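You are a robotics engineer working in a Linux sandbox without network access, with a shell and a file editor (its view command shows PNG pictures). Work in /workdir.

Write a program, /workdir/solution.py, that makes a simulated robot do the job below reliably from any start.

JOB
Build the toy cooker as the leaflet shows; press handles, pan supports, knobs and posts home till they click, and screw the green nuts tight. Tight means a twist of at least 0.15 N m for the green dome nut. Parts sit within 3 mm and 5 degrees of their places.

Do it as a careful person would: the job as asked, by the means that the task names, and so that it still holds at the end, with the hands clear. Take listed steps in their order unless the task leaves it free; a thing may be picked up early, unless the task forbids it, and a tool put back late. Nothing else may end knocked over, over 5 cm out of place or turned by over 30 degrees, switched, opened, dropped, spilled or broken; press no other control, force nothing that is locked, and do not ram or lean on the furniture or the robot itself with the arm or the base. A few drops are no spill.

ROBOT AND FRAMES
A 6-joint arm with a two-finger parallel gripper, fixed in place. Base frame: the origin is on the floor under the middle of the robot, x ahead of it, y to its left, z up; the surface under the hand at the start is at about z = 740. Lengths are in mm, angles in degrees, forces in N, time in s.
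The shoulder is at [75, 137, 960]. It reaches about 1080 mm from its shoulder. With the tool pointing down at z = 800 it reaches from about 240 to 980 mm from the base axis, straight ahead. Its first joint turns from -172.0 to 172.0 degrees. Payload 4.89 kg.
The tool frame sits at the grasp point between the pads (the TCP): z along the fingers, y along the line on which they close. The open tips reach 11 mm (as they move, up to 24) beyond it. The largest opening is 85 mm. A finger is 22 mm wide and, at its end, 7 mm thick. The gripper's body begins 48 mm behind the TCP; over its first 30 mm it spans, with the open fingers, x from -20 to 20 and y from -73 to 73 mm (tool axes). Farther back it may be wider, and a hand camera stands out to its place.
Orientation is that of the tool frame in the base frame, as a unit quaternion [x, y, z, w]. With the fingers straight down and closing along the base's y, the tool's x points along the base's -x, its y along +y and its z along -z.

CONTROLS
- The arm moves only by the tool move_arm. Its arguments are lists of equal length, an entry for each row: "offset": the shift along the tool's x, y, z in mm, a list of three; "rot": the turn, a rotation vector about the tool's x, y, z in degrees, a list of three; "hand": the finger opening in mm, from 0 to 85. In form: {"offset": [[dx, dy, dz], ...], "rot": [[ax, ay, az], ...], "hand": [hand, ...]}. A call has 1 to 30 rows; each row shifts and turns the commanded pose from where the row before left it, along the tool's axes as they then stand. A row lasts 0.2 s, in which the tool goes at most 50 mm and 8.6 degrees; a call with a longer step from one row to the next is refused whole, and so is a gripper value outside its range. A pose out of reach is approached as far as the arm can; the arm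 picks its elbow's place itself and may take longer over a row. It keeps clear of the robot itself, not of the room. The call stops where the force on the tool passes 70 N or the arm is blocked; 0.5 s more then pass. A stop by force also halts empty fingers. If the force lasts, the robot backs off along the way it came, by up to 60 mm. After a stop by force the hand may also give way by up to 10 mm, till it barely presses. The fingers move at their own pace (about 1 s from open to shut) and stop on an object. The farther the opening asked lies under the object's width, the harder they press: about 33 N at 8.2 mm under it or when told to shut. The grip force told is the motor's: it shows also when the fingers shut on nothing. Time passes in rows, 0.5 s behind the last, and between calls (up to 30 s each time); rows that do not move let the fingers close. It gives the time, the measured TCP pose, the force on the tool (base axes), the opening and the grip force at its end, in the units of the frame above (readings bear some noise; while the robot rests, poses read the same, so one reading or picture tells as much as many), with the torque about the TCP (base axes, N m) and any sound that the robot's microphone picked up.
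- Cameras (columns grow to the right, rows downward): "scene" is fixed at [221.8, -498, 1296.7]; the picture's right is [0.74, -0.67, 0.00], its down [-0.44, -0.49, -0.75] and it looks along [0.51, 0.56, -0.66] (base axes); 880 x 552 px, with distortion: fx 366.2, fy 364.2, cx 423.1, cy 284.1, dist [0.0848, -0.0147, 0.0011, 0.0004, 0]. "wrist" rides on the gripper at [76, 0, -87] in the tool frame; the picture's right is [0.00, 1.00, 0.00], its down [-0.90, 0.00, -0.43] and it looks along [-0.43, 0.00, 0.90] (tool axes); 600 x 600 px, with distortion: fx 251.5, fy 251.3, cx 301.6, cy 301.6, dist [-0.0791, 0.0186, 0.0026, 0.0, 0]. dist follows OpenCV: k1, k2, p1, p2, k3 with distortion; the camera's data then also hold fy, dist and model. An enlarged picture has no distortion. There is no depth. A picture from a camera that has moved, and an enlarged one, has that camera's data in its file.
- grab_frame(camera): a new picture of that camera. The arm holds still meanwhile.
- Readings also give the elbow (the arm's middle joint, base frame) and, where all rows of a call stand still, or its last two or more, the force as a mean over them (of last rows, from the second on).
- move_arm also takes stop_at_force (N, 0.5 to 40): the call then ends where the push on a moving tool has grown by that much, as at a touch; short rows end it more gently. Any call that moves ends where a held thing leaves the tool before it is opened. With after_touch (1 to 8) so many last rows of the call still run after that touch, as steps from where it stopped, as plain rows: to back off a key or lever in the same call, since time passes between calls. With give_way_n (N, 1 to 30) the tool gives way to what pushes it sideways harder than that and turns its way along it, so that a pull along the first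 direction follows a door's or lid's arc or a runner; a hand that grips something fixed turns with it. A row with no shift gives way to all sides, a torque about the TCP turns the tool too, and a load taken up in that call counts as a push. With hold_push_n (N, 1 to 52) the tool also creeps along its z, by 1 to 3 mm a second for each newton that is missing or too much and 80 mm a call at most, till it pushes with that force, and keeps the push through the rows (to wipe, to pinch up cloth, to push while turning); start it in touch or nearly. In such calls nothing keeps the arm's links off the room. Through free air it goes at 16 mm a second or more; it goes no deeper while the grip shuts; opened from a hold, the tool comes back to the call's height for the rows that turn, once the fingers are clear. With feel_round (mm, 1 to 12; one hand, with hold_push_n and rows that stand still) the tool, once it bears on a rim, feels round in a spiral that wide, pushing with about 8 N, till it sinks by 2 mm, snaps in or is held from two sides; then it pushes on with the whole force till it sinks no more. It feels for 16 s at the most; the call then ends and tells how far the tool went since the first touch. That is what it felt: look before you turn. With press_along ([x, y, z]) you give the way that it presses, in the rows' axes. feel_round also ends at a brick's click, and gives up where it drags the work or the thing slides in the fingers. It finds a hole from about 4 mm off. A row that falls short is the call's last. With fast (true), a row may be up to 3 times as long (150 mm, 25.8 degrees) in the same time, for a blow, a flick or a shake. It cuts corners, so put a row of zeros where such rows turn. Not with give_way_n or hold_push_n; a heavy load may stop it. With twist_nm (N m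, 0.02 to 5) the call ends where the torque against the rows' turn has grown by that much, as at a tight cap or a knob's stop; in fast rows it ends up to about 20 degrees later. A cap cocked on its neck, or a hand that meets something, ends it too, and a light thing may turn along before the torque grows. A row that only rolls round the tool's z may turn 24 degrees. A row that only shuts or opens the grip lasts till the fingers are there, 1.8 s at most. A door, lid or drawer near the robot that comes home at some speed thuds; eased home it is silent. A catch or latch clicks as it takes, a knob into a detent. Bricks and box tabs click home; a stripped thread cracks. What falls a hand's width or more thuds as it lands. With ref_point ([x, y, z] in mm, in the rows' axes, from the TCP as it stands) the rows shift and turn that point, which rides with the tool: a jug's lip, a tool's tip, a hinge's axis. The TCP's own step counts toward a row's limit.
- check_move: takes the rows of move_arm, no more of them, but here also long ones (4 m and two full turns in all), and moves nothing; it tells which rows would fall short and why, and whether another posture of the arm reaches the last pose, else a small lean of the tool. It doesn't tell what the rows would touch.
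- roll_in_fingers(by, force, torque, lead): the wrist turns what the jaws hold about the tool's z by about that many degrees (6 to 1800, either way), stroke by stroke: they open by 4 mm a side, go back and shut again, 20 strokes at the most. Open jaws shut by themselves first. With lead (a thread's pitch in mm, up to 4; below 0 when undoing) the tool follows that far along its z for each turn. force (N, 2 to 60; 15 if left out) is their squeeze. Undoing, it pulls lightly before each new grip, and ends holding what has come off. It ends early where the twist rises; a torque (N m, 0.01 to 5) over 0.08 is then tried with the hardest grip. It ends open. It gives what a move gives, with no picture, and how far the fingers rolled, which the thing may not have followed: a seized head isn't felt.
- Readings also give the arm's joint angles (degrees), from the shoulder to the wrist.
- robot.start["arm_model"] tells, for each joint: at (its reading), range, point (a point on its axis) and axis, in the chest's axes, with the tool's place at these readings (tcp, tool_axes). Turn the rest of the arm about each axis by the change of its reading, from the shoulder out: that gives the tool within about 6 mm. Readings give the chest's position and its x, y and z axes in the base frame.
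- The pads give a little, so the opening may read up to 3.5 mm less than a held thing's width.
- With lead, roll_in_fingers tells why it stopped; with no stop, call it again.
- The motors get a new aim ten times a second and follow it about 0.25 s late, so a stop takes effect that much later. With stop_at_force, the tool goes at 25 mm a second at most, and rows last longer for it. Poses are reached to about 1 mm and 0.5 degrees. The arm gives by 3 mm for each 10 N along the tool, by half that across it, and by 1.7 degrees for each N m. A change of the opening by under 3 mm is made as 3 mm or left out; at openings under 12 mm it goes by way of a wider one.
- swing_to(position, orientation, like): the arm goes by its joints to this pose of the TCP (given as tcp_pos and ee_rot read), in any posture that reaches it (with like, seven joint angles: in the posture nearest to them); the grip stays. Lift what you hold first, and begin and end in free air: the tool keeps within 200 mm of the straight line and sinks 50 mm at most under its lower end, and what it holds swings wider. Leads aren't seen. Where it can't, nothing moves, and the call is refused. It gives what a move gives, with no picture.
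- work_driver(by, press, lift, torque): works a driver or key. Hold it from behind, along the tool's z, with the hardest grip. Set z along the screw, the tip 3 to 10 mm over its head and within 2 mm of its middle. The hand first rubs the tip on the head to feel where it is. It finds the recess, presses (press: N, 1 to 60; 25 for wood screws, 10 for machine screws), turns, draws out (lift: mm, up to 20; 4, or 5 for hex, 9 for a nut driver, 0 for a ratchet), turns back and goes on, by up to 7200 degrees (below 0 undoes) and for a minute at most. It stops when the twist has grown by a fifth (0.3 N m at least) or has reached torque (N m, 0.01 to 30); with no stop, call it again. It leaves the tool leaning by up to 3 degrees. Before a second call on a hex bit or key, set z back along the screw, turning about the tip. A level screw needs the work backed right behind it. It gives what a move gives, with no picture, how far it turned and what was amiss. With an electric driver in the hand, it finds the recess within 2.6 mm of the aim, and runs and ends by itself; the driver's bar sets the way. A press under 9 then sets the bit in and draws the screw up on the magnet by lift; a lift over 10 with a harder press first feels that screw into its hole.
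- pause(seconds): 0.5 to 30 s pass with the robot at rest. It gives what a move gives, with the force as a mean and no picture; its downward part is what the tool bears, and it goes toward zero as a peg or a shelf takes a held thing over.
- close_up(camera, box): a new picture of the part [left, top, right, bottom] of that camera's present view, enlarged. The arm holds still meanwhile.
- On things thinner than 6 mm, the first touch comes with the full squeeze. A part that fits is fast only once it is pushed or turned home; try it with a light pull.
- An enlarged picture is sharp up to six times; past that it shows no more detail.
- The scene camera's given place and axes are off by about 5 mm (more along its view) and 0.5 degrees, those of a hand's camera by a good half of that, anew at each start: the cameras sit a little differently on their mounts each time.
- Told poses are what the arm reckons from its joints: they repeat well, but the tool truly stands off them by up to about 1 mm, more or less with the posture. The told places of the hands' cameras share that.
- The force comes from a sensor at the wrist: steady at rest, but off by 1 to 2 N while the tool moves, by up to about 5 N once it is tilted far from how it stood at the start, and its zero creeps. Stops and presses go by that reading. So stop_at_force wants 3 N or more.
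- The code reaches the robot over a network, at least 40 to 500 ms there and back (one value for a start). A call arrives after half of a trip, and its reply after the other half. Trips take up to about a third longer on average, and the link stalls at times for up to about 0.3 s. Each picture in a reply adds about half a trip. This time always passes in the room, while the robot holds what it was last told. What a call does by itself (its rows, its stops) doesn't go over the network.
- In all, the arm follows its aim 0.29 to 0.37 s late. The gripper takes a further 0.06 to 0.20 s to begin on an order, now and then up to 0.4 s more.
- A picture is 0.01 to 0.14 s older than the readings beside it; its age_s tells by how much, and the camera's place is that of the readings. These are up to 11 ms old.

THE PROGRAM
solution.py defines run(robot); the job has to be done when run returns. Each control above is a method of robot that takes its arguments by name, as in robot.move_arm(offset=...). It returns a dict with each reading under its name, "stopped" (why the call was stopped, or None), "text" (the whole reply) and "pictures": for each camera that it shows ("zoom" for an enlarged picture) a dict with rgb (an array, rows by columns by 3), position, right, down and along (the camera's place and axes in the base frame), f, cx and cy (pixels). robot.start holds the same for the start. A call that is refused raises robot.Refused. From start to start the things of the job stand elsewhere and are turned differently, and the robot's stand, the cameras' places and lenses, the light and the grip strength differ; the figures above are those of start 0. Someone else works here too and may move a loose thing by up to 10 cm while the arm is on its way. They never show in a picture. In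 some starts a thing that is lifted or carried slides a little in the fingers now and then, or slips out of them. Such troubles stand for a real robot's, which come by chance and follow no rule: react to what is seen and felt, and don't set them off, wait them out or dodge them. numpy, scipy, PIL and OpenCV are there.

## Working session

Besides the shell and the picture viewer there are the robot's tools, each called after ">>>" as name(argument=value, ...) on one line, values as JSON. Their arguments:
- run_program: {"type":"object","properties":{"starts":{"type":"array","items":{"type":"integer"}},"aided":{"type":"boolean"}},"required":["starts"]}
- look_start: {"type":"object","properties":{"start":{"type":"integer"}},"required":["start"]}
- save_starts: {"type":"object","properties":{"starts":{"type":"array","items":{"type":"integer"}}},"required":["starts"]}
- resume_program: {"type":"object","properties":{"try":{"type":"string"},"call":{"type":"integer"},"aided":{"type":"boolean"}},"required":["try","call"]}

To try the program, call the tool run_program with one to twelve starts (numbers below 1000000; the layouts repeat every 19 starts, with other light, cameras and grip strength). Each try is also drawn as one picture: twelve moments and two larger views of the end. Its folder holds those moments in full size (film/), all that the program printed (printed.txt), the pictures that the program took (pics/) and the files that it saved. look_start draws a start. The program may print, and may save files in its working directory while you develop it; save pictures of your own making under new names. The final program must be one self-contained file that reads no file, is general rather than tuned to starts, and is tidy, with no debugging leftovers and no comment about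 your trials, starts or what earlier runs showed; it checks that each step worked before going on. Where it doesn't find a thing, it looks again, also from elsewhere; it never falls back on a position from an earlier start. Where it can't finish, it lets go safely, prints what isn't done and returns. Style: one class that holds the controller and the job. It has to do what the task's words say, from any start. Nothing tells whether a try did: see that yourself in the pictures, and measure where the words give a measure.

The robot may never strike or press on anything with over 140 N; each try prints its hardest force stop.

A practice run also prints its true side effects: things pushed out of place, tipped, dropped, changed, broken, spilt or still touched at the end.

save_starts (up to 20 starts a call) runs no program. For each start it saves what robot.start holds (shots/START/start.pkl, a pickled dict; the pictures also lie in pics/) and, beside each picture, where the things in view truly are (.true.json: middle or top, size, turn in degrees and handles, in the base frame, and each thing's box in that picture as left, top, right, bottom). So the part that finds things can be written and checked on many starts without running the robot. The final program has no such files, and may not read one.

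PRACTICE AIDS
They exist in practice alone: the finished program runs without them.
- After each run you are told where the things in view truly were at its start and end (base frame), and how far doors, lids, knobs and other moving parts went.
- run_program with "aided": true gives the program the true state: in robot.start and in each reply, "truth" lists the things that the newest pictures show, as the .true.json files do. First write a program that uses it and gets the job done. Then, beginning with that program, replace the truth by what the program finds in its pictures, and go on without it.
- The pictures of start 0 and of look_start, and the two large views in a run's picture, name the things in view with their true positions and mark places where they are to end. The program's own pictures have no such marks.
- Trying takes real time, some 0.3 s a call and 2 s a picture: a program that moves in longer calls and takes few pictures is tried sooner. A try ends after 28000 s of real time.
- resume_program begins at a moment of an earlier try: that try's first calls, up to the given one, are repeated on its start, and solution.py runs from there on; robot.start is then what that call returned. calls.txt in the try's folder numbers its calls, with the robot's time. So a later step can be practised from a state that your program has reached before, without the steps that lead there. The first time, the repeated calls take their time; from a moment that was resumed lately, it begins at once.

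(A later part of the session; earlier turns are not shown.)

View /workdir/w/a.png

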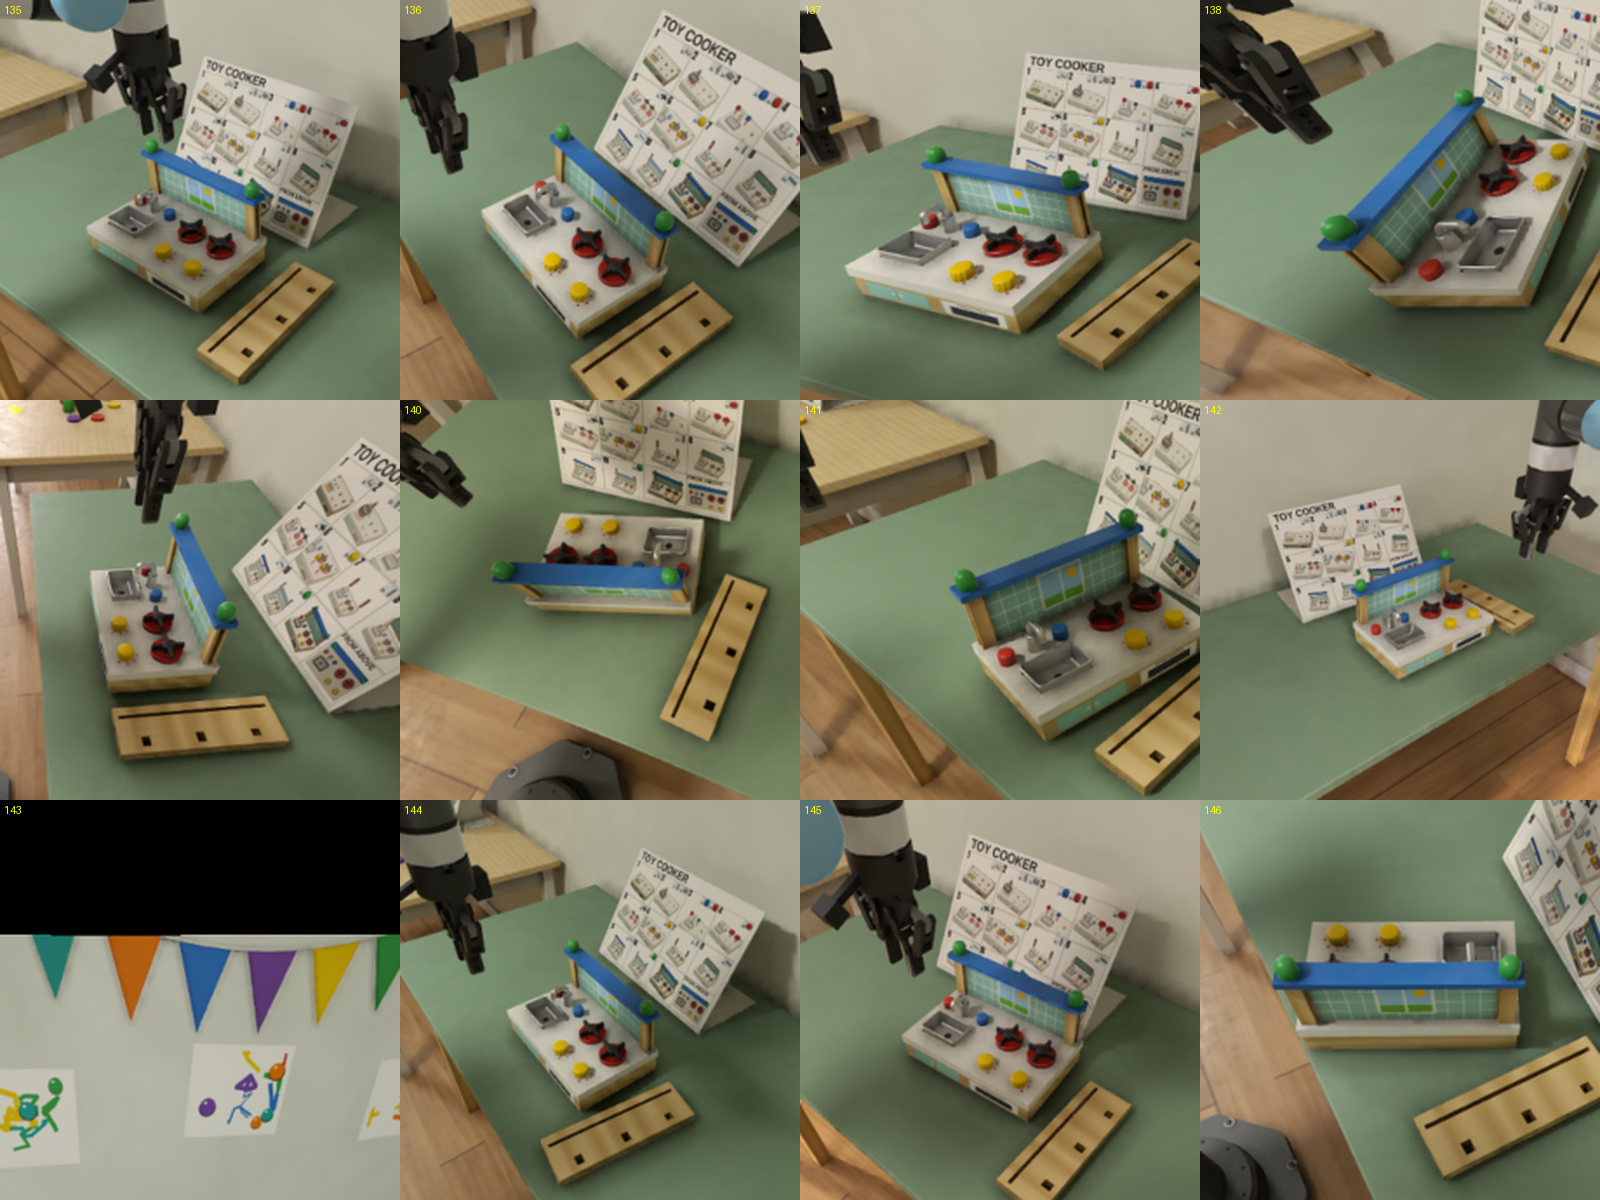

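View /workdir/runs/045_start143/film.png

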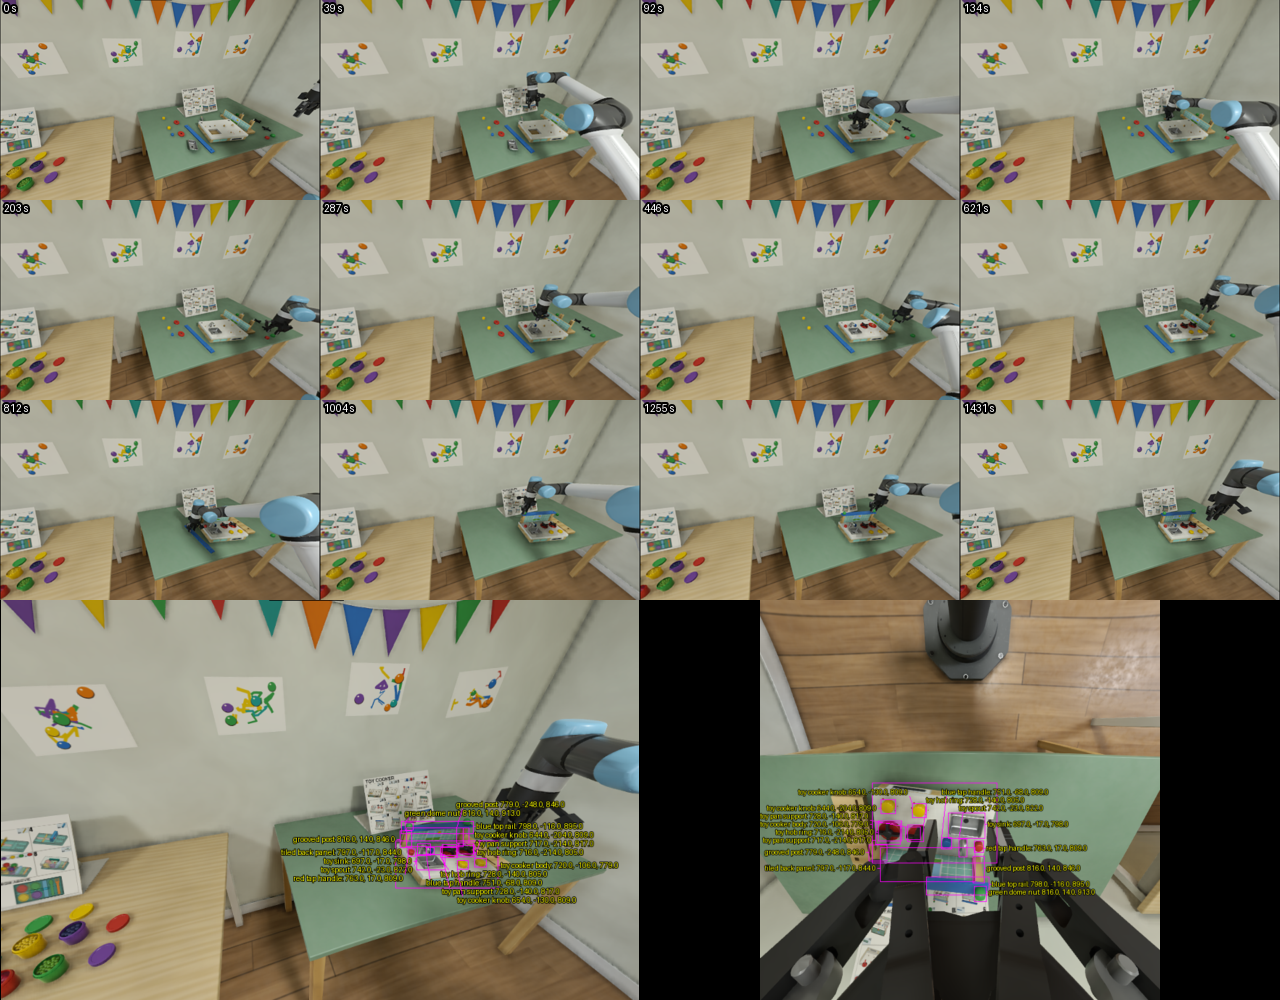

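```bash
cd /workdir; cp solution.py w/final_045.py
```

```text
(no output)
```

>>> run_program(starts=[147,148,149,150,151,152,153,154,155,156,157,158])

```text
start 147: the program ran to its end; ended at 1573 s after 547 calls; force stops 0; side effects: none; picture: runs/046_start147/film.png
truly, at the start (base frame, mm): toy cooker body middle [730.0, 60.0, 779.0], turned -87.0 degrees; toy sink middle [754.0, 354.0, 756.0], turned -4.0 degrees; toy spout middle [946.0, -306.0, 748.0], turned 78.0 degrees; toy hob ring middle [576.0, 540.0, 745.0], turned 173.0 degrees; toy hob ring middle [595.0, 345.0, 745.0], turned 35.0 degrees; tiled back panel middle [687.0, -147.0, 788.0], turned -5.0 degrees; blue top rail middle [688.0, 270.0, 745.0], turned 1.0 degrees; red tap handle middle [627.0, -267.0, 749.0], turned 44.0 degrees; blue tap handle middle [850.0, 378.0, 749.0], turned -169.0 degrees; toy pan support middle [699.0, -393.0, 746.0], turned -100.0 degrees; toy cooker knob middle [496.0, 249.0, 749.0], turned -109.0 degrees; grooved post middle [682.0, -197.0, 807.0], turned -95.0 degrees; green dome nut middle [708.0, -295.0, 752.0], turned -19.0 degrees; toy pan support middle [479.0, -176.0, 746.0], turned -156.0 degrees; toy cooker knob middle [496.0, 347.0, 749.0], turned -91.0 degrees; grooved post middle [592.0, -189.0, 807.0], turned -95.0 degrees
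truly, at the end (base frame, mm): toy cooker body middle [730.0, 60.0, 779.0], turned -87.0 degrees; toy sink middle [690.0, 143.0, 798.0], turned -87.0 degrees; toy spout middle [736.0, 144.0, 822.0], turned -86.0 degrees; toy hob ring middle [747.0, -48.0, 805.0], turned 86.0 degrees; toy hob ring middle [744.0, 27.0, 805.0], turned -37.0 degrees; tiled back panel middle [808.0, 64.0, 844.0], turned -87.0 degrees; blue top rail middle [808.0, 64.0, 895.0], turned -87.0 degrees; red tap handle middle [749.0, 189.0, 809.0], turned 122.0 degrees; blue tap handle middle [753.0, 103.0, 809.0], turned 133.0 degrees; toy pan support middle [748.0, -48.0, 817.0], turned -87.0 degrees; toy cooker knob middle [674.0, -51.0, 809.0], turned -136.0 degrees; grooved post middle [802.0, 195.0, 846.0], turned 93.0 degrees; green dome nut middle [802.0, 195.0, 913.0], turned 3.0 degrees; toy pan support middle [744.0, 27.0, 817.0], turned -177.0 degrees; toy cooker knob middle [670.0, 23.0, 809.0], turned -134.0 degrees; grooved post middle [815.0, -68.0, 846.0], turned -87.0 degrees
Setback at the spout: the spout did not go into its seat

start 148: the program ran to its end; ended at 1636 s after 537 calls; force stops 0; side effects: none; picture: runs/046_start148/film.png
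truly, at the start (base frame, mm): toy cooker body middle [609.0, -150.0, 779.0], turned -107.0 degrees; toy sink middle [729.0, 180.0, 756.0], turned -52.0 degrees; toy spout middle [540.0, -578.0, 748.0], turned -154.0 degrees; toy hob ring middle [601.0, 249.0, 745.0], turned 8.0 degrees; toy hob ring middle [798.0, -36.0, 745.0], turned 170.0 degrees; tiled back panel middle [670.0, -401.0, 788.0], turned -1.0 degrees; blue top rail middle [619.0, 85.0, 745.0], turned 2.0 degrees; red tap handle middle [494.0, -385.0, 749.0], turned 113.0 degrees; blue tap handle middle [821.0, 235.0, 749.0], turned 102.0 degrees; toy pan support middle [848.0, -672.0, 746.0], turned 9.0 degrees; toy cooker knob middle [936.0, 156.0, 749.0], turned 5.0 degrees; grooved post middle [669.0, -451.0, 807.0], turned -91.0 degrees; green dome nut middle [713.0, -645.0, 752.0], turned -104.0 degrees; toy pan support middle [885.0, -529.0, 746.0], turned 1.0 degrees; toy cooker knob middle [815.0, 166.0, 749.0], turned 110.0 degrees; grooved post middle [579.0, -449.0, 807.0], turned -91.0 degrees
truly, at the end (base frame, mm): toy cooker body middle [609.0, -150.0, 779.0], turned -107.0 degrees; toy sink middle [600.0, -58.0, 798.0], turned -107.0 degrees; toy spout middle [643.0, -72.0, 822.0], turned -107.0 degrees; toy hob ring middle [589.0, -256.0, 805.0], turned -69.0 degrees; toy hob ring middle [610.0, -185.0, 805.0], turned 155.0 degrees; tiled back panel middle [684.0, -172.0, 844.0], turned -107.0 degrees; blue top rail middle [683.0, -172.0, 895.0], turned -107.0 degrees; red tap handle middle [670.0, -35.0, 809.0], turned 157.0 degrees; blue tap handle middle [645.0, -117.0, 809.0], turned 41.0 degrees; toy pan support middle [589.0, -257.0, 817.0], turned -17.0 degrees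; toy cooker knob middle [540.0, -163.0, 809.0], turned -20.0 degrees; grooved post middle [722.0, -47.0, 846.0], turned 73.0 degrees; green dome nut middle [645.0, -299.0, 913.0], turned -91.0 degrees; toy pan support middle [611.0, -185.0, 817.0], turned -17.0 degrees; toy cooker knob middle [518.0, -235.0, 809.0], turned 61.0 degrees; grooved post middle [645.0, -299.0, 846.0], turned -107.0 degrees

start 149: the program ran to its end; ended at 1212 s after 412 calls; force stops 0; side effects: none; picture: runs/046_start149/film.png
truly, at the start (base frame, mm): toy cooker body middle [753.0, 16.0, 779.0], turned 12.0 degrees; toy sink middle [887.0, 337.0, 756.0], turned -113.0 degrees; toy spout middle [1058.0, -238.0, 748.0], turned -117.0 degrees; toy hob ring middle [621.0, 446.0, 745.0], turned -161.0 degrees; toy hob ring middle [716.0, 294.0, 745.0], turned 6.0 degrees; tiled back panel middle [813.0, -184.0, 788.0], turned -5.0 degrees; blue top rail middle [712.0, 209.0, 745.0], turned -173.0 degrees; red tap handle middle [887.0, -335.0, 749.0], turned 37.0 degrees; blue tap handle middle [940.0, 427.0, 749.0], turned 37.0 degrees; toy pan support middle [815.0, -352.0, 746.0], turned 93.0 degrees; toy cooker knob middle [571.0, 348.0, 749.0], turned -80.0 degrees; grooved post middle [809.0, -234.0, 807.0], turned -95.0 degrees; green dome nut middle [847.0, -541.0, 752.0], turned -119.0 degrees; toy pan support middle [689.0, -362.0, 746.0], turned 176.0 degrees; toy cooker knob middle [625.0, 324.0, 749.0], turned 129.0 degrees; grooved post middle [720.0, -227.0, 807.0], turned -95.0 degrees
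truly, at the end (base frame, mm): toy cooker body middle [753.0, 16.0, 779.0], turned 12.0 degrees; toy sink middle [677.0, -35.0, 798.0], turned -168.0 degrees; toy spout middle [1152.0, -342.0, 748.0], turned -57.0 degrees; toy hob ring middle [621.0, 446.0, 745.0], turned -161.0 degrees; toy hob ring middle [716.0, 294.0, 745.0], turned 6.0 degrees; tiled back panel middle [813.0, -184.0, 788.0], turned -5.0 degrees; blue top rail middle [712.0, 209.0, 745.0], turned -173.0 degrees; red tap handle middle [887.0, -335.0, 749.0], turned 37.0 degrees; blue tap handle middle [940.0, 427.0, 749.0], turned 37.0 degrees; toy pan support middle [815.0, -352.0, 746.0], turned 93.0 degrees; toy cooker knob middle [571.0, 348.0, 749.0], turned -80.0 degrees; grooved post middle [809.0, -234.0, 807.0], turned -95.0 degrees; green dome nut middle [847.0, -541.0, 752.0], turned -119.0 degrees; toy pan support middle [689.0, -362.0, 746.0], turned 176.0 degrees; toy cooker knob middle [625.0, 324.0, 749.0], turned 129.0 degrees; grooved post middle [720.0, -227.0, 807.0], turned -95.0 degrees
Setback at the spout: the spout slipped out of the fingers
Setback at the spout: the spout is not in sight
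Setback at the spout: the spout is not in sight
Setback at the spout: the spout is not in sight
Setback at the spout: the spout is not in sight
Setback at the spout: the spout is not in sight
Setback at the spout: the spout is not in sight
Setback at the spout: the spout is not in sight
Not done: spout, red handle, blue handle, ring, ring, support, support, knob, knob, post, post, panel, rail, nut, nut

start 150: the program ran to its end; ended at 1502 s after 549 calls; force stops 0; side effects: none; picture: runs/046_start150/film.png
truly, at the start (base frame, mm): toy cooker body middle [715.0, -100.0, 779.0], turned -90.0 degrees; toy sink middle [911.0, 166.0, 756.0], turned 15.0 degrees; toy spout middle [554.0, -177.0, 748.0], turned -144.0 degrees; toy hob ring middle [847.0, 373.0, 745.0], turned -63.0 degrees; toy hob ring middle [620.0, 234.0, 745.0], turned 9.0 degrees; tiled back panel middle [717.0, -329.0, 788.0], turned -3.0 degrees; blue top rail middle [686.0, 114.0, 745.0], turned -8.0 degrees; red tap handle middle [825.0, -457.0, 749.0], turned 15.0 degrees; blue tap handle middle [832.0, 211.0, 749.0], turned 17.0 degrees; toy pan support middle [862.0, -206.0, 746.0], turned 61.0 degrees; toy cooker knob middle [869.0, 41.0, 749.0], turned 117.0 degrees; grooved post middle [714.0, -379.0, 807.0], turned -93.0 degrees; green dome nut middle [742.0, -466.0, 752.0], turned 148.0 degrees; toy pan support middle [613.0, -467.0, 746.0], turned -12.0 degrees; toy cooker knob middle [663.0, 336.0, 749.0], turned -12.0 degrees; grooved post middle [624.0, -375.0, 807.0], turned -93.0 degrees
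truly, at the end (base frame, mm): toy cooker body middle [715.0, -100.0, 779.0], turned -90.0 degrees; toy sink middle [680.0, -14.0, 798.0], turned -90.0 degrees; toy spout middle [725.0, -15.0, 822.0], turned -89.0 degrees; toy hob ring middle [728.0, -208.0, 805.0], turned -139.0 degrees; toy hob ring middle [727.0, -133.0, 805.0], turned -36.0 degrees; tiled back panel middle [793.0, -100.0, 844.0], turned -90.0 degrees; blue top rail middle [793.0, -101.0, 895.0], turned -90.0 degrees; red tap handle middle [740.0, 28.0, 809.0], turned 120.0 degrees; blue tap handle middle [740.0, -58.0, 809.0], turned -36.0 degrees; toy pan support middle [727.0, -208.0, 817.0], turned 0.0 degrees; toy cooker knob middle [653.0, -133.0, 809.0], turned 87.0 degrees; grooved post middle [793.0, 32.0, 846.0], turned -90.0 degrees; green dome nut middle [793.0, 32.0, 913.0], turned 159.0 degrees; toy pan support middle [727.0, -133.0, 817.0], turned 0.0 degrees; toy cooker knob middle [653.0, -208.0, 809.0], turned -58.0 degrees; grooved post middle [793.0, -232.0, 846.0], turned -90.0 degrees
Setback at the blue handle: the blue handle is not where it was
Setback at the rail: the rail does not sit as it should

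start 151: the program ran to its end; ended at 1564 s after 522 calls; force stops 0; side effects: none; picture: runs/046_start151/film.png
truly, at the start (base frame, mm): toy cooker body middle [666.0, -103.0, 779.0], turned -91.0 degrees; toy sink middle [794.0, 216.0, 756.0], turned 173.0 degrees; toy spout middle [908.0, -523.0, 748.0], turned 168.0 degrees; toy hob ring middle [568.0, 226.0, 745.0], turned -102.0 degrees; toy hob ring middle [991.0, 161.0, 745.0], turned 162.0 degrees; tiled back panel middle [714.0, -305.0, 788.0], turned 0.0 degrees; blue top rail middle [694.0, 110.0, 745.0], turned -7.0 degrees; red tap handle middle [869.0, -118.0, 749.0], turned -137.0 degrees; blue tap handle middle [914.0, 281.0, 749.0], turned 32.0 degrees; toy pan support middle [804.0, -473.0, 746.0], turned 84.0 degrees; toy cooker knob middle [706.0, 209.0, 749.0], turned 131.0 degrees; grooved post middle [714.0, -355.0, 807.0], turned -90.0 degrees; green dome nut middle [756.0, -656.0, 752.0], turned 56.0 degrees; toy pan support middle [624.0, -514.0, 746.0], turned -180.0 degrees; toy cooker knob middle [699.0, 279.0, 749.0], turned -97.0 degrees; grooved post middle [624.0, -354.0, 807.0], turned -90.0 degrees
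truly, at the end (base frame, mm): toy cooker body middle [666.0, -104.0, 779.0], turned -91.0 degrees; toy sink middle [632.0, -18.0, 798.0], turned 88.0 degrees; toy spout middle [677.0, -19.0, 822.0], turned -91.0 degrees; toy hob ring middle [678.0, -137.0, 805.0], turned -147.0 degrees; toy hob ring middle [677.0, -212.0, 805.0], turned 102.0 degrees; tiled back panel middle [744.0, -104.0, 844.0], turned -91.0 degrees; blue top rail middle [744.0, -104.0, 895.0], turned -91.0 degrees; red tap handle middle [693.0, 24.0, 809.0], turned -77.0 degrees; blue tap handle middle [692.0, -62.0, 809.0], turned -29.0 degrees; toy pan support middle [678.0, -137.0, 817.0], turned 89.0 degrees; toy cooker knob middle [604.0, -136.0, 809.0], turned 131.0 degrees; grooved post middle [746.0, 27.0, 846.0], turned -91.0 degrees; green dome nut middle [746.0, 27.0, 913.0], turned 74.0 degrees; toy pan support middle [677.0, -212.0, 817.0], turned 179.0 degrees; toy cooker knob middle [603.0, -211.0, 809.0], turned -138.0 degrees; grooved post middle [743.0, -237.0, 846.0], turned -91.0 degrees

start 152: the program ran to its end; ended at 3328 s after 1027 calls; force stops 0; side effects: none; picture: runs/046_start152/film.png
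truly, at the start (base frame, mm): toy cooker body middle [676.0, -77.0, 779.0], turned -170.0 degrees; toy sink middle [742.0, 265.0, 756.0], turned -180.0 degrees; toy spout middle [518.0, -406.0, 748.0], turned -18.0 degrees; toy hob ring middle [527.0, 235.0, 745.0], turned -129.0 degrees; toy hob ring middle [874.0, 402.0, 745.0], turned 128.0 degrees; tiled back panel middle [604.0, -285.0, 788.0], turned -8.0 degrees; blue top rail middle [713.0, 104.0, 745.0], turned 8.0 degrees; red tap handle middle [583.0, -537.0, 749.0], turned 152.0 degrees; blue tap handle middle [704.0, 177.0, 749.0], turned 171.0 degrees; toy pan support middle [674.0, -479.0, 746.0], turned -21.0 degrees; toy cooker knob middle [827.0, 324.0, 749.0], turned 18.0 degrees; grooved post middle [597.0, -334.0, 807.0], turned -98.0 degrees; green dome nut middle [608.0, -425.0, 752.0], turned -90.0 degrees; toy pan support middle [771.0, -544.0, 746.0], turned -129.0 degrees; toy cooker knob middle [529.0, 319.0, 749.0], turned -115.0 degrees; grooved post middle [508.0, -321.0, 807.0], turned -98.0 degrees
truly, at the end (base frame, mm): toy cooker body middle [684.0, -95.0, 779.0], turned -176.0 degrees; toy sink middle [766.0, -50.0, 807.0], turned -176.0 degrees; toy spout middle [769.0, -99.0, 822.0], turned -176.0 degrees; toy hob ring middle [527.0, 235.0, 745.0], turned -129.0 degrees; toy hob ring middle [874.0, 402.0, 745.0], turned 128.0 degrees; tiled back panel middle [604.0, -285.0, 788.0], turned -8.0 degrees; blue top rail middle [713.0, 104.0, 745.0], turned 8.0 degrees; red tap handle middle [583.0, -537.0, 749.0], turned 152.0 degrees; blue tap handle middle [704.0, 177.0, 749.0], turned 171.0 degrees; toy pan support middle [674.0, -479.0, 746.0], turned -21.0 degrees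; toy cooker knob middle [827.0, 324.0, 749.0], turned 18.0 degrees; grooved post middle [597.0, -334.0, 807.0], turned -98.0 degrees; green dome nut middle [608.0, -425.0, 752.0], turned -90.0 degrees; toy pan support middle [771.0, -544.0, 746.0], turned -129.0 degrees; toy cooker knob middle [529.0, 319.0, 749.0], turned -115.0 degrees; grooved post middle [508.0, -321.0, 807.0], turned -98.0 degrees
Setback at the spout: the spout does not sit as it should
Setback at the spout: the spout is in the fingers' way
Setback at the spout: no way to take the spout to its seat
Setback at the spout: no way to take the spout to its seat
Setback at the sink: the sink has left its seat
Setback at the sink: no room at the seat of the sink
Setback at the sink: no room at the seat of the sink
Setback at the sink: no room at the seat of the sink
Setback at the sink: no room at the seat of the sink
Setback at the sink: no room at the seat of the sink
Setback at the sink: no room at the seat of the sink
Setback at the sink: no room at the seat of the sink
Not done: sink, red handle, blue handle, ring, ring, support, support, knob, knob, post, post, panel, rail, nut, nut

start 153: the program ran to its end; ended at 1562 s after 595 calls; force stops 0; side effects: none; picture: runs/046_start153/film.png
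truly, at the start (base frame, mm): toy cooker body middle [660.0, 30.0, 779.0], turned 61.0 degrees; toy sink middle [743.0, 262.0, 756.0], turned -175.0 degrees; toy spout middle [767.0, -523.0, 748.0], turned 130.0 degrees; toy hob ring middle [876.0, 168.0, 745.0], turned 151.0 degrees; toy hob ring middle [701.0, 362.0, 745.0], turned 87.0 degrees; tiled back panel middle [748.0, -199.0, 788.0], turned -4.0 degrees; blue top rail middle [812.0, 503.0, 745.0], turned -10.0 degrees; red tap handle middle [553.0, -448.0, 749.0], turned 136.0 degrees; blue tap handle middle [860.0, 405.0, 749.0], turned 99.0 degrees; toy pan support middle [925.0, -340.0, 746.0], turned 49.0 degrees; toy cooker knob middle [933.0, 287.0, 749.0], turned -51.0 degrees; grooved post middle [745.0, -249.0, 807.0], turned -94.0 degrees; green dome nut middle [804.0, -452.0, 752.0], turned -175.0 degrees; toy pan support middle [665.0, -348.0, 746.0], turned 156.0 degrees; toy cooker knob middle [549.0, 374.0, 749.0], turned 73.0 degrees; grooved post middle [655.0, -242.0, 807.0], turned -94.0 degrees
truly, at the end (base frame, mm): toy cooker body middle [660.0, 30.0, 779.0], turned 61.0 degrees; toy sink middle [649.0, -62.0, 798.0], turned -119.0 degrees; toy spout middle [610.0, -39.0, 822.0], turned 61.0 degrees; toy hob ring middle [665.0, 65.0, 805.0], turned 151.0 degrees; toy hob ring middle [702.0, 130.0, 805.0], turned 88.0 degrees; tiled back panel middle [591.0, 68.0, 844.0], turned 61.0 degrees; blue top rail middle [591.0, 68.0, 895.0], turned 61.0 degrees; red tap handle middle [575.0, -69.0, 809.0], turned -148.0 degrees; blue tap handle middle [617.0, 6.0, 809.0], turned 2.0 degrees; toy pan support middle [702.0, 130.0, 817.0], turned 60.0 degrees; toy cooker knob middle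 [767.0, 94.0, 809.0], turned -67.0 degrees; grooved post middle [527.0, -46.0, 846.0], turned 61.0 degrees; green dome nut middle [657.0, 184.0, 913.0], turned -148.0 degrees; toy pan support middle [666.0, 65.0, 817.0], turned 151.0 degrees; toy cooker knob middle [730.0, 29.0, 809.0], turned 31.0 degrees; grooved post middle [657.0, 184.0, 846.0], turned 61.0 degrees
Setback at the blue handle: the blue handle did not come between the fingers as meant
Setback at the support: the support slipped out of the fingers

start 154: the program ran to its end; ended at 1467 s after 497 calls; force stops 0; side effects: none; picture: runs/046_start154/film.png
truly, at the start (base frame, mm): toy cooker body middle [592.0, 21.0, 779.0], turned -90.0 degrees; toy sink middle [605.0, 429.0, 756.0], turned 60.0 degrees; toy spout middle [529.0, -426.0, 748.0], turned 118.0 degrees; toy hob ring middle [423.0, -25.0, 745.0], turned -149.0 degrees; toy hob ring middle [660.0, 540.0, 745.0], turned 134.0 degrees; tiled back panel middle [565.0, -210.0, 788.0], turned 0.0 degrees; blue top rail middle [552.0, 231.0, 745.0], turned -8.0 degrees; red tap handle middle [656.0, -390.0, 749.0], turned -125.0 degrees; blue tap handle middle [639.0, 315.0, 749.0], turned 92.0 degrees; toy pan support middle [764.0, -289.0, 746.0], turned 115.0 degrees; toy cooker knob middle [427.0, 62.0, 749.0], turned 32.0 degrees; grooved post middle [565.0, -260.0, 807.0], turned -90.0 degrees; green dome nut middle [765.0, -456.0, 752.0], turned -161.0 degrees; toy pan support middle [397.0, -127.0, 746.0], turned -111.0 degrees; toy cooker knob middle [505.0, 336.0, 749.0], turned 168.0 degrees; grooved post middle [475.0, -260.0, 807.0], turned -90.0 degrees
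truly, at the end (base frame, mm): toy cooker body middle [592.0, 21.0, 779.0], turned -90.0 degrees; toy sink middle [557.0, 105.0, 798.0], turned -90.0 degrees; toy spout middle [602.0, 106.0, 822.0], turned -90.0 degrees; toy hob ring middle [604.0, -87.0, 805.0], turned 180.0 degrees; toy hob ring middle [604.0, -13.0, 805.0], turned 89.0 degrees; tiled back panel middle [670.0, 21.0, 844.0], turned -90.0 degrees; blue top rail middle [670.0, 22.0, 895.0], turned -90.0 degrees; red tap handle middle [617.0, 149.0, 809.0], turned -31.0 degrees; blue tap handle middle [617.0, 63.0, 809.0], turned 31.0 degrees; toy pan support middle [605.0, -87.0, 817.0], turned 90.0 degrees; toy cooker knob middle [530.0, -13.0, 809.0], turned 32.0 degrees; grooved post middle [670.0, 153.0, 846.0], turned 90.0 degrees; green dome nut middle [670.0, 153.0, 913.0], turned -138.0 degrees; toy pan support middle [604.0, -12.0, 817.0], turned -90.0 degrees; toy cooker knob middle [531.0, -88.0, 809.0], turned 107.0 degrees; grooved post middle [671.0, -111.0, 846.0], turned -90.0 degrees

start 155: the program ran to its end; ended at 2136 s after 810 calls; force stops 0; side effects: none; picture: runs/046_start155/film.png
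truly, at the start (base frame, mm): toy cooker body middle [722.0, -45.0, 779.0], turned -87.0 degrees; toy sink middle [882.0, 4.0, 756.0], turned -112.0 degrees; toy spout middle [551.0, -92.0, 748.0], turned 62.0 degrees; toy hob ring middle [767.0, 359.0, 745.0], turned -82.0 degrees; toy hob ring middle [923.0, 283.0, 745.0], turned -160.0 degrees; tiled back panel middle [731.0, -248.0, 788.0], turned 4.0 degrees; blue top rail middle [687.0, 160.0, 745.0], turned 7.0 degrees; red tap handle middle [531.0, -318.0, 749.0], turned 127.0 degrees; blue tap handle middle [675.0, 383.0, 749.0], turned 147.0 degrees; toy pan support middle [765.0, -497.0, 746.0], turned 162.0 degrees; toy cooker knob middle [657.0, 267.0, 749.0], turned 101.0 degrees; grooved post middle [734.0, -298.0, 807.0], turned -86.0 degrees; green dome nut middle [748.0, -389.0, 752.0], turned -58.0 degrees; toy pan support middle [564.0, -437.0, 746.0], turned 32.0 degrees; toy cooker knob middle [876.0, 178.0, 749.0], turned 151.0 degrees; grooved post middle [645.0, -304.0, 807.0], turned -86.0 degrees
truly, at the end (base frame, mm): toy cooker body middle [722.0, -45.0, 779.0], turned -87.0 degrees; toy sink middle [683.0, 38.0, 798.0], turned -88.0 degrees; toy spout middle [728.0, 40.0, 822.0], turned -88.0 degrees; toy hob ring middle [739.0, -152.0, 805.0], turned -140.0 degrees; toy hob ring middle [736.0, -77.0, 805.0], turned 177.0 degrees; tiled back panel middle [801.0, -41.0, 844.0], turned -87.0 degrees; blue top rail middle [800.0, -41.0, 895.0], turned -88.0 degrees; red tap handle middle [741.0, 84.0, 809.0], turned -145.0 degrees; blue tap handle middle [745.0, -2.0, 809.0], turned 89.0 degrees; toy pan support middle [736.0, -78.0, 817.0], turned -177.0 degrees; toy cooker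 knob middle [665.0, -156.0, 809.0], turned 53.0 degrees; grooved post middle [794.0, 90.0, 846.0], turned -88.0 degrees; green dome nut middle [806.0, -174.0, 913.0], turned -62.0 degrees; toy pan support middle [739.0, -153.0, 817.0], turned 3.0 degrees; toy cooker knob middle [662.0, -81.0, 809.0], turned 124.0 degrees; grooved post middle [806.0, -174.0, 846.0], turned -88.0 degrees
Setback at the ring: the ring did not come between the fingers as meant
Setback at the panel: the panel slipped out of the fingers
Setback at the panel: the panel is not in sight
Setback at the panel: the panel is not in sight
Setback at the panel: the panel is not in sight
Setback at the panel: the panel is not in sight
Setback at the panel: the panel is not in sight

start 156: the program ran to its end; ended at 1538 s after 542 calls; force stops 0; side effects: none; picture: runs/046_start156/film.png
truly, at the start (base frame, mm): toy cooker body middle [707.0, 15.0, 779.0], turned -90.0 degrees; toy sink middle [755.0, 356.0, 756.0], turned 57.0 degrees; toy spout middle [872.0, -26.0, 748.0], turned -44.0 degrees; toy hob ring middle [660.0, 342.0, 745.0], turned -95.0 degrees; toy hob ring middle [916.0, 298.0, 745.0], turned -43.0 degrees; tiled back panel middle [742.0, -244.0, 788.0], turned -13.0 degrees; blue top rail middle [737.0, 205.0, 745.0], turned 1.0 degrees; red tap handle middle [524.0, -370.0, 749.0], turned -148.0 degrees; blue tap handle middle [754.0, 488.0, 749.0], turned -165.0 degrees; toy pan support middle [539.0, -276.0, 746.0], turned 174.0 degrees; toy cooker knob middle [558.0, 2.0, 749.0], turned 165.0 degrees; grooved post middle [731.0, -293.0, 807.0], turned -103.0 degrees; green dome nut middle [860.0, -105.0, 752.0], turned -116.0 degrees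; toy pan support middle [622.0, -424.0, 746.0], turned 19.0 degrees; toy cooker knob middle [584.0, 371.0, 749.0], turned -129.0 degrees; grooved post middle [643.0, -273.0, 807.0], turned -103.0 degrees
truly, at the end (base frame, mm): toy cooker body middle [707.0, 15.0, 779.0], turned -90.0 degrees; toy sink middle [672.0, 101.0, 798.0], turned -90.0 degrees; toy spout middle [718.0, 100.0, 822.0], turned -90.0 degrees; toy hob ring middle [719.0, -18.0, 805.0], turned -129.0 degrees; toy hob ring middle [719.0, -93.0, 805.0], turned -103.0 degrees; tiled back panel middle [785.0, 15.0, 844.0], turned -90.0 degrees; blue top rail middle [785.0, 14.0, 895.0], turned -90.0 degrees; red tap handle middle [733.0, 143.0, 809.0], turned -59.0 degrees; blue tap handle middle [732.0, 57.0, 809.0], turned 120.0 degrees; toy pan support middle [719.0, -93.0, 817.0], turned 179.0 degrees; toy cooker knob middle [645.0, -18.0, 809.0], turned 150.0 degrees; grooved post middle [786.0, 146.0, 846.0], turned 90.0 degrees; green dome nut middle [786.0, 146.0, 913.0], turned -47.0 degrees; toy pan support middle [719.0, -18.0, 817.0], turned 0.0 degrees; toy cooker knob middle [645.0, -93.0, 809.0], turned -174.0 degrees; grooved post middle [784.0, -118.0, 846.0], turned -90.0 degrees

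start 157: the program ran to its end; ended at 1352 s after 495 calls; force stops 0; side effects: none; picture: runs/046_start157/film.png
truly, at the start (base frame, mm): toy cooker body middle [666.0, -25.0, 779.0], turned 18.0 degrees; toy sink middle [775.0, 316.0, 756.0], turned -39.0 degrees; toy spout middle [604.0, -467.0, 748.0], turned -61.0 degrees; toy hob ring middle [664.0, 331.0, 745.0], turned 121.0 degrees; toy hob ring middle [671.0, 457.0, 745.0], turned -169.0 degrees; tiled back panel middle [652.0, -232.0, 788.0], turned 4.0 degrees; blue top rail middle [634.0, 205.0, 745.0], turned -1.0 degrees; red tap handle middle [715.0, -378.0, 749.0], turned 18.0 degrees; blue tap handle middle [568.0, 331.0, 749.0], turned -158.0 degrees; toy pan support middle [755.0, -519.0, 746.0], turned 142.0 degrees; toy cooker knob middle [866.0, 451.0, 749.0], turned 22.0 degrees; grooved post middle [656.0, -281.0, 807.0], turned -86.0 degrees; green dome nut middle [694.0, -442.0, 752.0], turned 22.0 degrees; toy pan support middle [579.0, -362.0, 746.0], turned -2.0 degrees; toy cooker knob middle [531.0, 143.0, 749.0], turned 91.0 degrees; grooved post middle [566.0, -288.0, 807.0], turned -86.0 degrees
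truly, at the end (base frame, mm): toy cooker body middle [666.0, -25.0, 779.0], turned 18.0 degrees; toy sink middle [597.0, -84.0, 798.0], turned 18.0 degrees; toy spout middle [583.0, -41.0, 822.0], turned 18.0 degrees; toy hob ring middle [766.0, 20.0, 805.0], turned 92.0 degrees; toy hob ring middle [694.0, -3.0, 805.0], turned 149.0 degrees; tiled back panel middle [643.0, 50.0, 844.0], turned 18.0 degrees; blue top rail middle [642.0, 49.0, 895.0], turned 18.0 degrees; red tap handle middle [537.0, -41.0, 809.0], turned 79.0 degrees; blue tap handle middle [619.0, -14.0, 809.0], turned 72.0 degrees; toy pan support middle [766.0, 20.0, 817.0], turned -163.0 degrees; toy cooker knob middle [788.0, -51.0, 809.0], turned -22.0 degrees; grooved post middle [517.0, 9.0, 846.0], turned 18.0 degrees; green dome nut middle [517.0, 9.0, 913.0], turned 44.0 degrees; toy pan support middle [694.0, -3.0, 817.0], turned 18.0 degrees; toy cooker knob middle [717.0, -74.0, 809.0], turned -12.0 degrees; grooved post middle [768.0, 90.0, 846.0], turned 18.0 degrees

start 158: the program ran to its end; ended at 1409 s after 513 calls; force stops 0; side effects: none; picture: runs/046_start158/film.png
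truly, at the start (base frame, mm): toy cooker body middle [598.0, 54.0, 779.0], turned -91.0 degrees; toy sink middle [698.0, 341.0, 756.0], turned 176.0 degrees; toy spout middle [775.0, 27.0, 748.0], turned -51.0 degrees; toy hob ring middle [596.0, 361.0, 745.0], turned 110.0 degrees; toy hob ring middle [646.0, 482.0, 745.0], turned -64.0 degrees; tiled back panel middle [635.0, -158.0, 788.0], turned 0.0 degrees; blue top rail middle [581.0, 271.0, 745.0], turned 1.0 degrees; red tap handle middle [488.0, -306.0, 749.0], turned 94.0 degrees; blue tap handle middle [584.0, 561.0, 749.0], turned -148.0 degrees; toy pan support middle [754.0, -412.0, 746.0], turned 95.0 degrees; toy cooker knob middle [441.0, 352.0, 749.0], turned -95.0 degrees; grooved post middle [635.0, -208.0, 807.0], turned -90.0 degrees; green dome nut middle [531.0, -413.0, 752.0], turned -123.0 degrees; toy pan support middle [584.0, -318.0, 746.0], turned -154.0 degrees; toy cooker knob middle [493.0, 498.0, 749.0], turned 70.0 degrees; grooved post middle [545.0, -209.0, 807.0], turned -90.0 degrees
truly, at the end (base frame, mm): toy cooker body middle [598.0, 53.0, 779.0], turned -91.0 degrees; toy sink middle [565.0, 140.0, 798.0], turned -91.0 degrees; toy spout middle [609.0, 138.0, 822.0], turned -91.0 degrees; toy hob ring middle [608.0, -55.0, 805.0], turned 27.0 degrees; toy hob ring middle [609.0, 20.0, 805.0], turned -110.0 degrees; tiled back panel middle [676.0, 52.0, 844.0], turned -91.0 degrees; blue top rail middle [676.0, 52.0, 895.0], turned -91.0 degrees; red tap handle middle [625.0, 181.0, 809.0], turned -177.0 degrees; blue tap handle middle [624.0, 95.0, 809.0], turned 136.0 degrees; toy pan support middle [609.0, 20.0, 817.0], turned 89.0 degrees; toy cooker knob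 middle [535.0, 21.0, 809.0], turned -141.0 degrees; grooved post middle [678.0, 184.0, 846.0], turned 89.0 degrees; green dome nut middle [674.0, -80.0, 913.0], turned -91.0 degrees; toy pan support middle [608.0, -55.0, 817.0], turned 179.0 degrees; toy cooker knob middle [534.0, -54.0, 809.0], turned 26.0 degrees; grooved post middle [674.0, -80.0, 846.0], turned -91.0 degrees
Setback at the ring: the ring is not where it was
```

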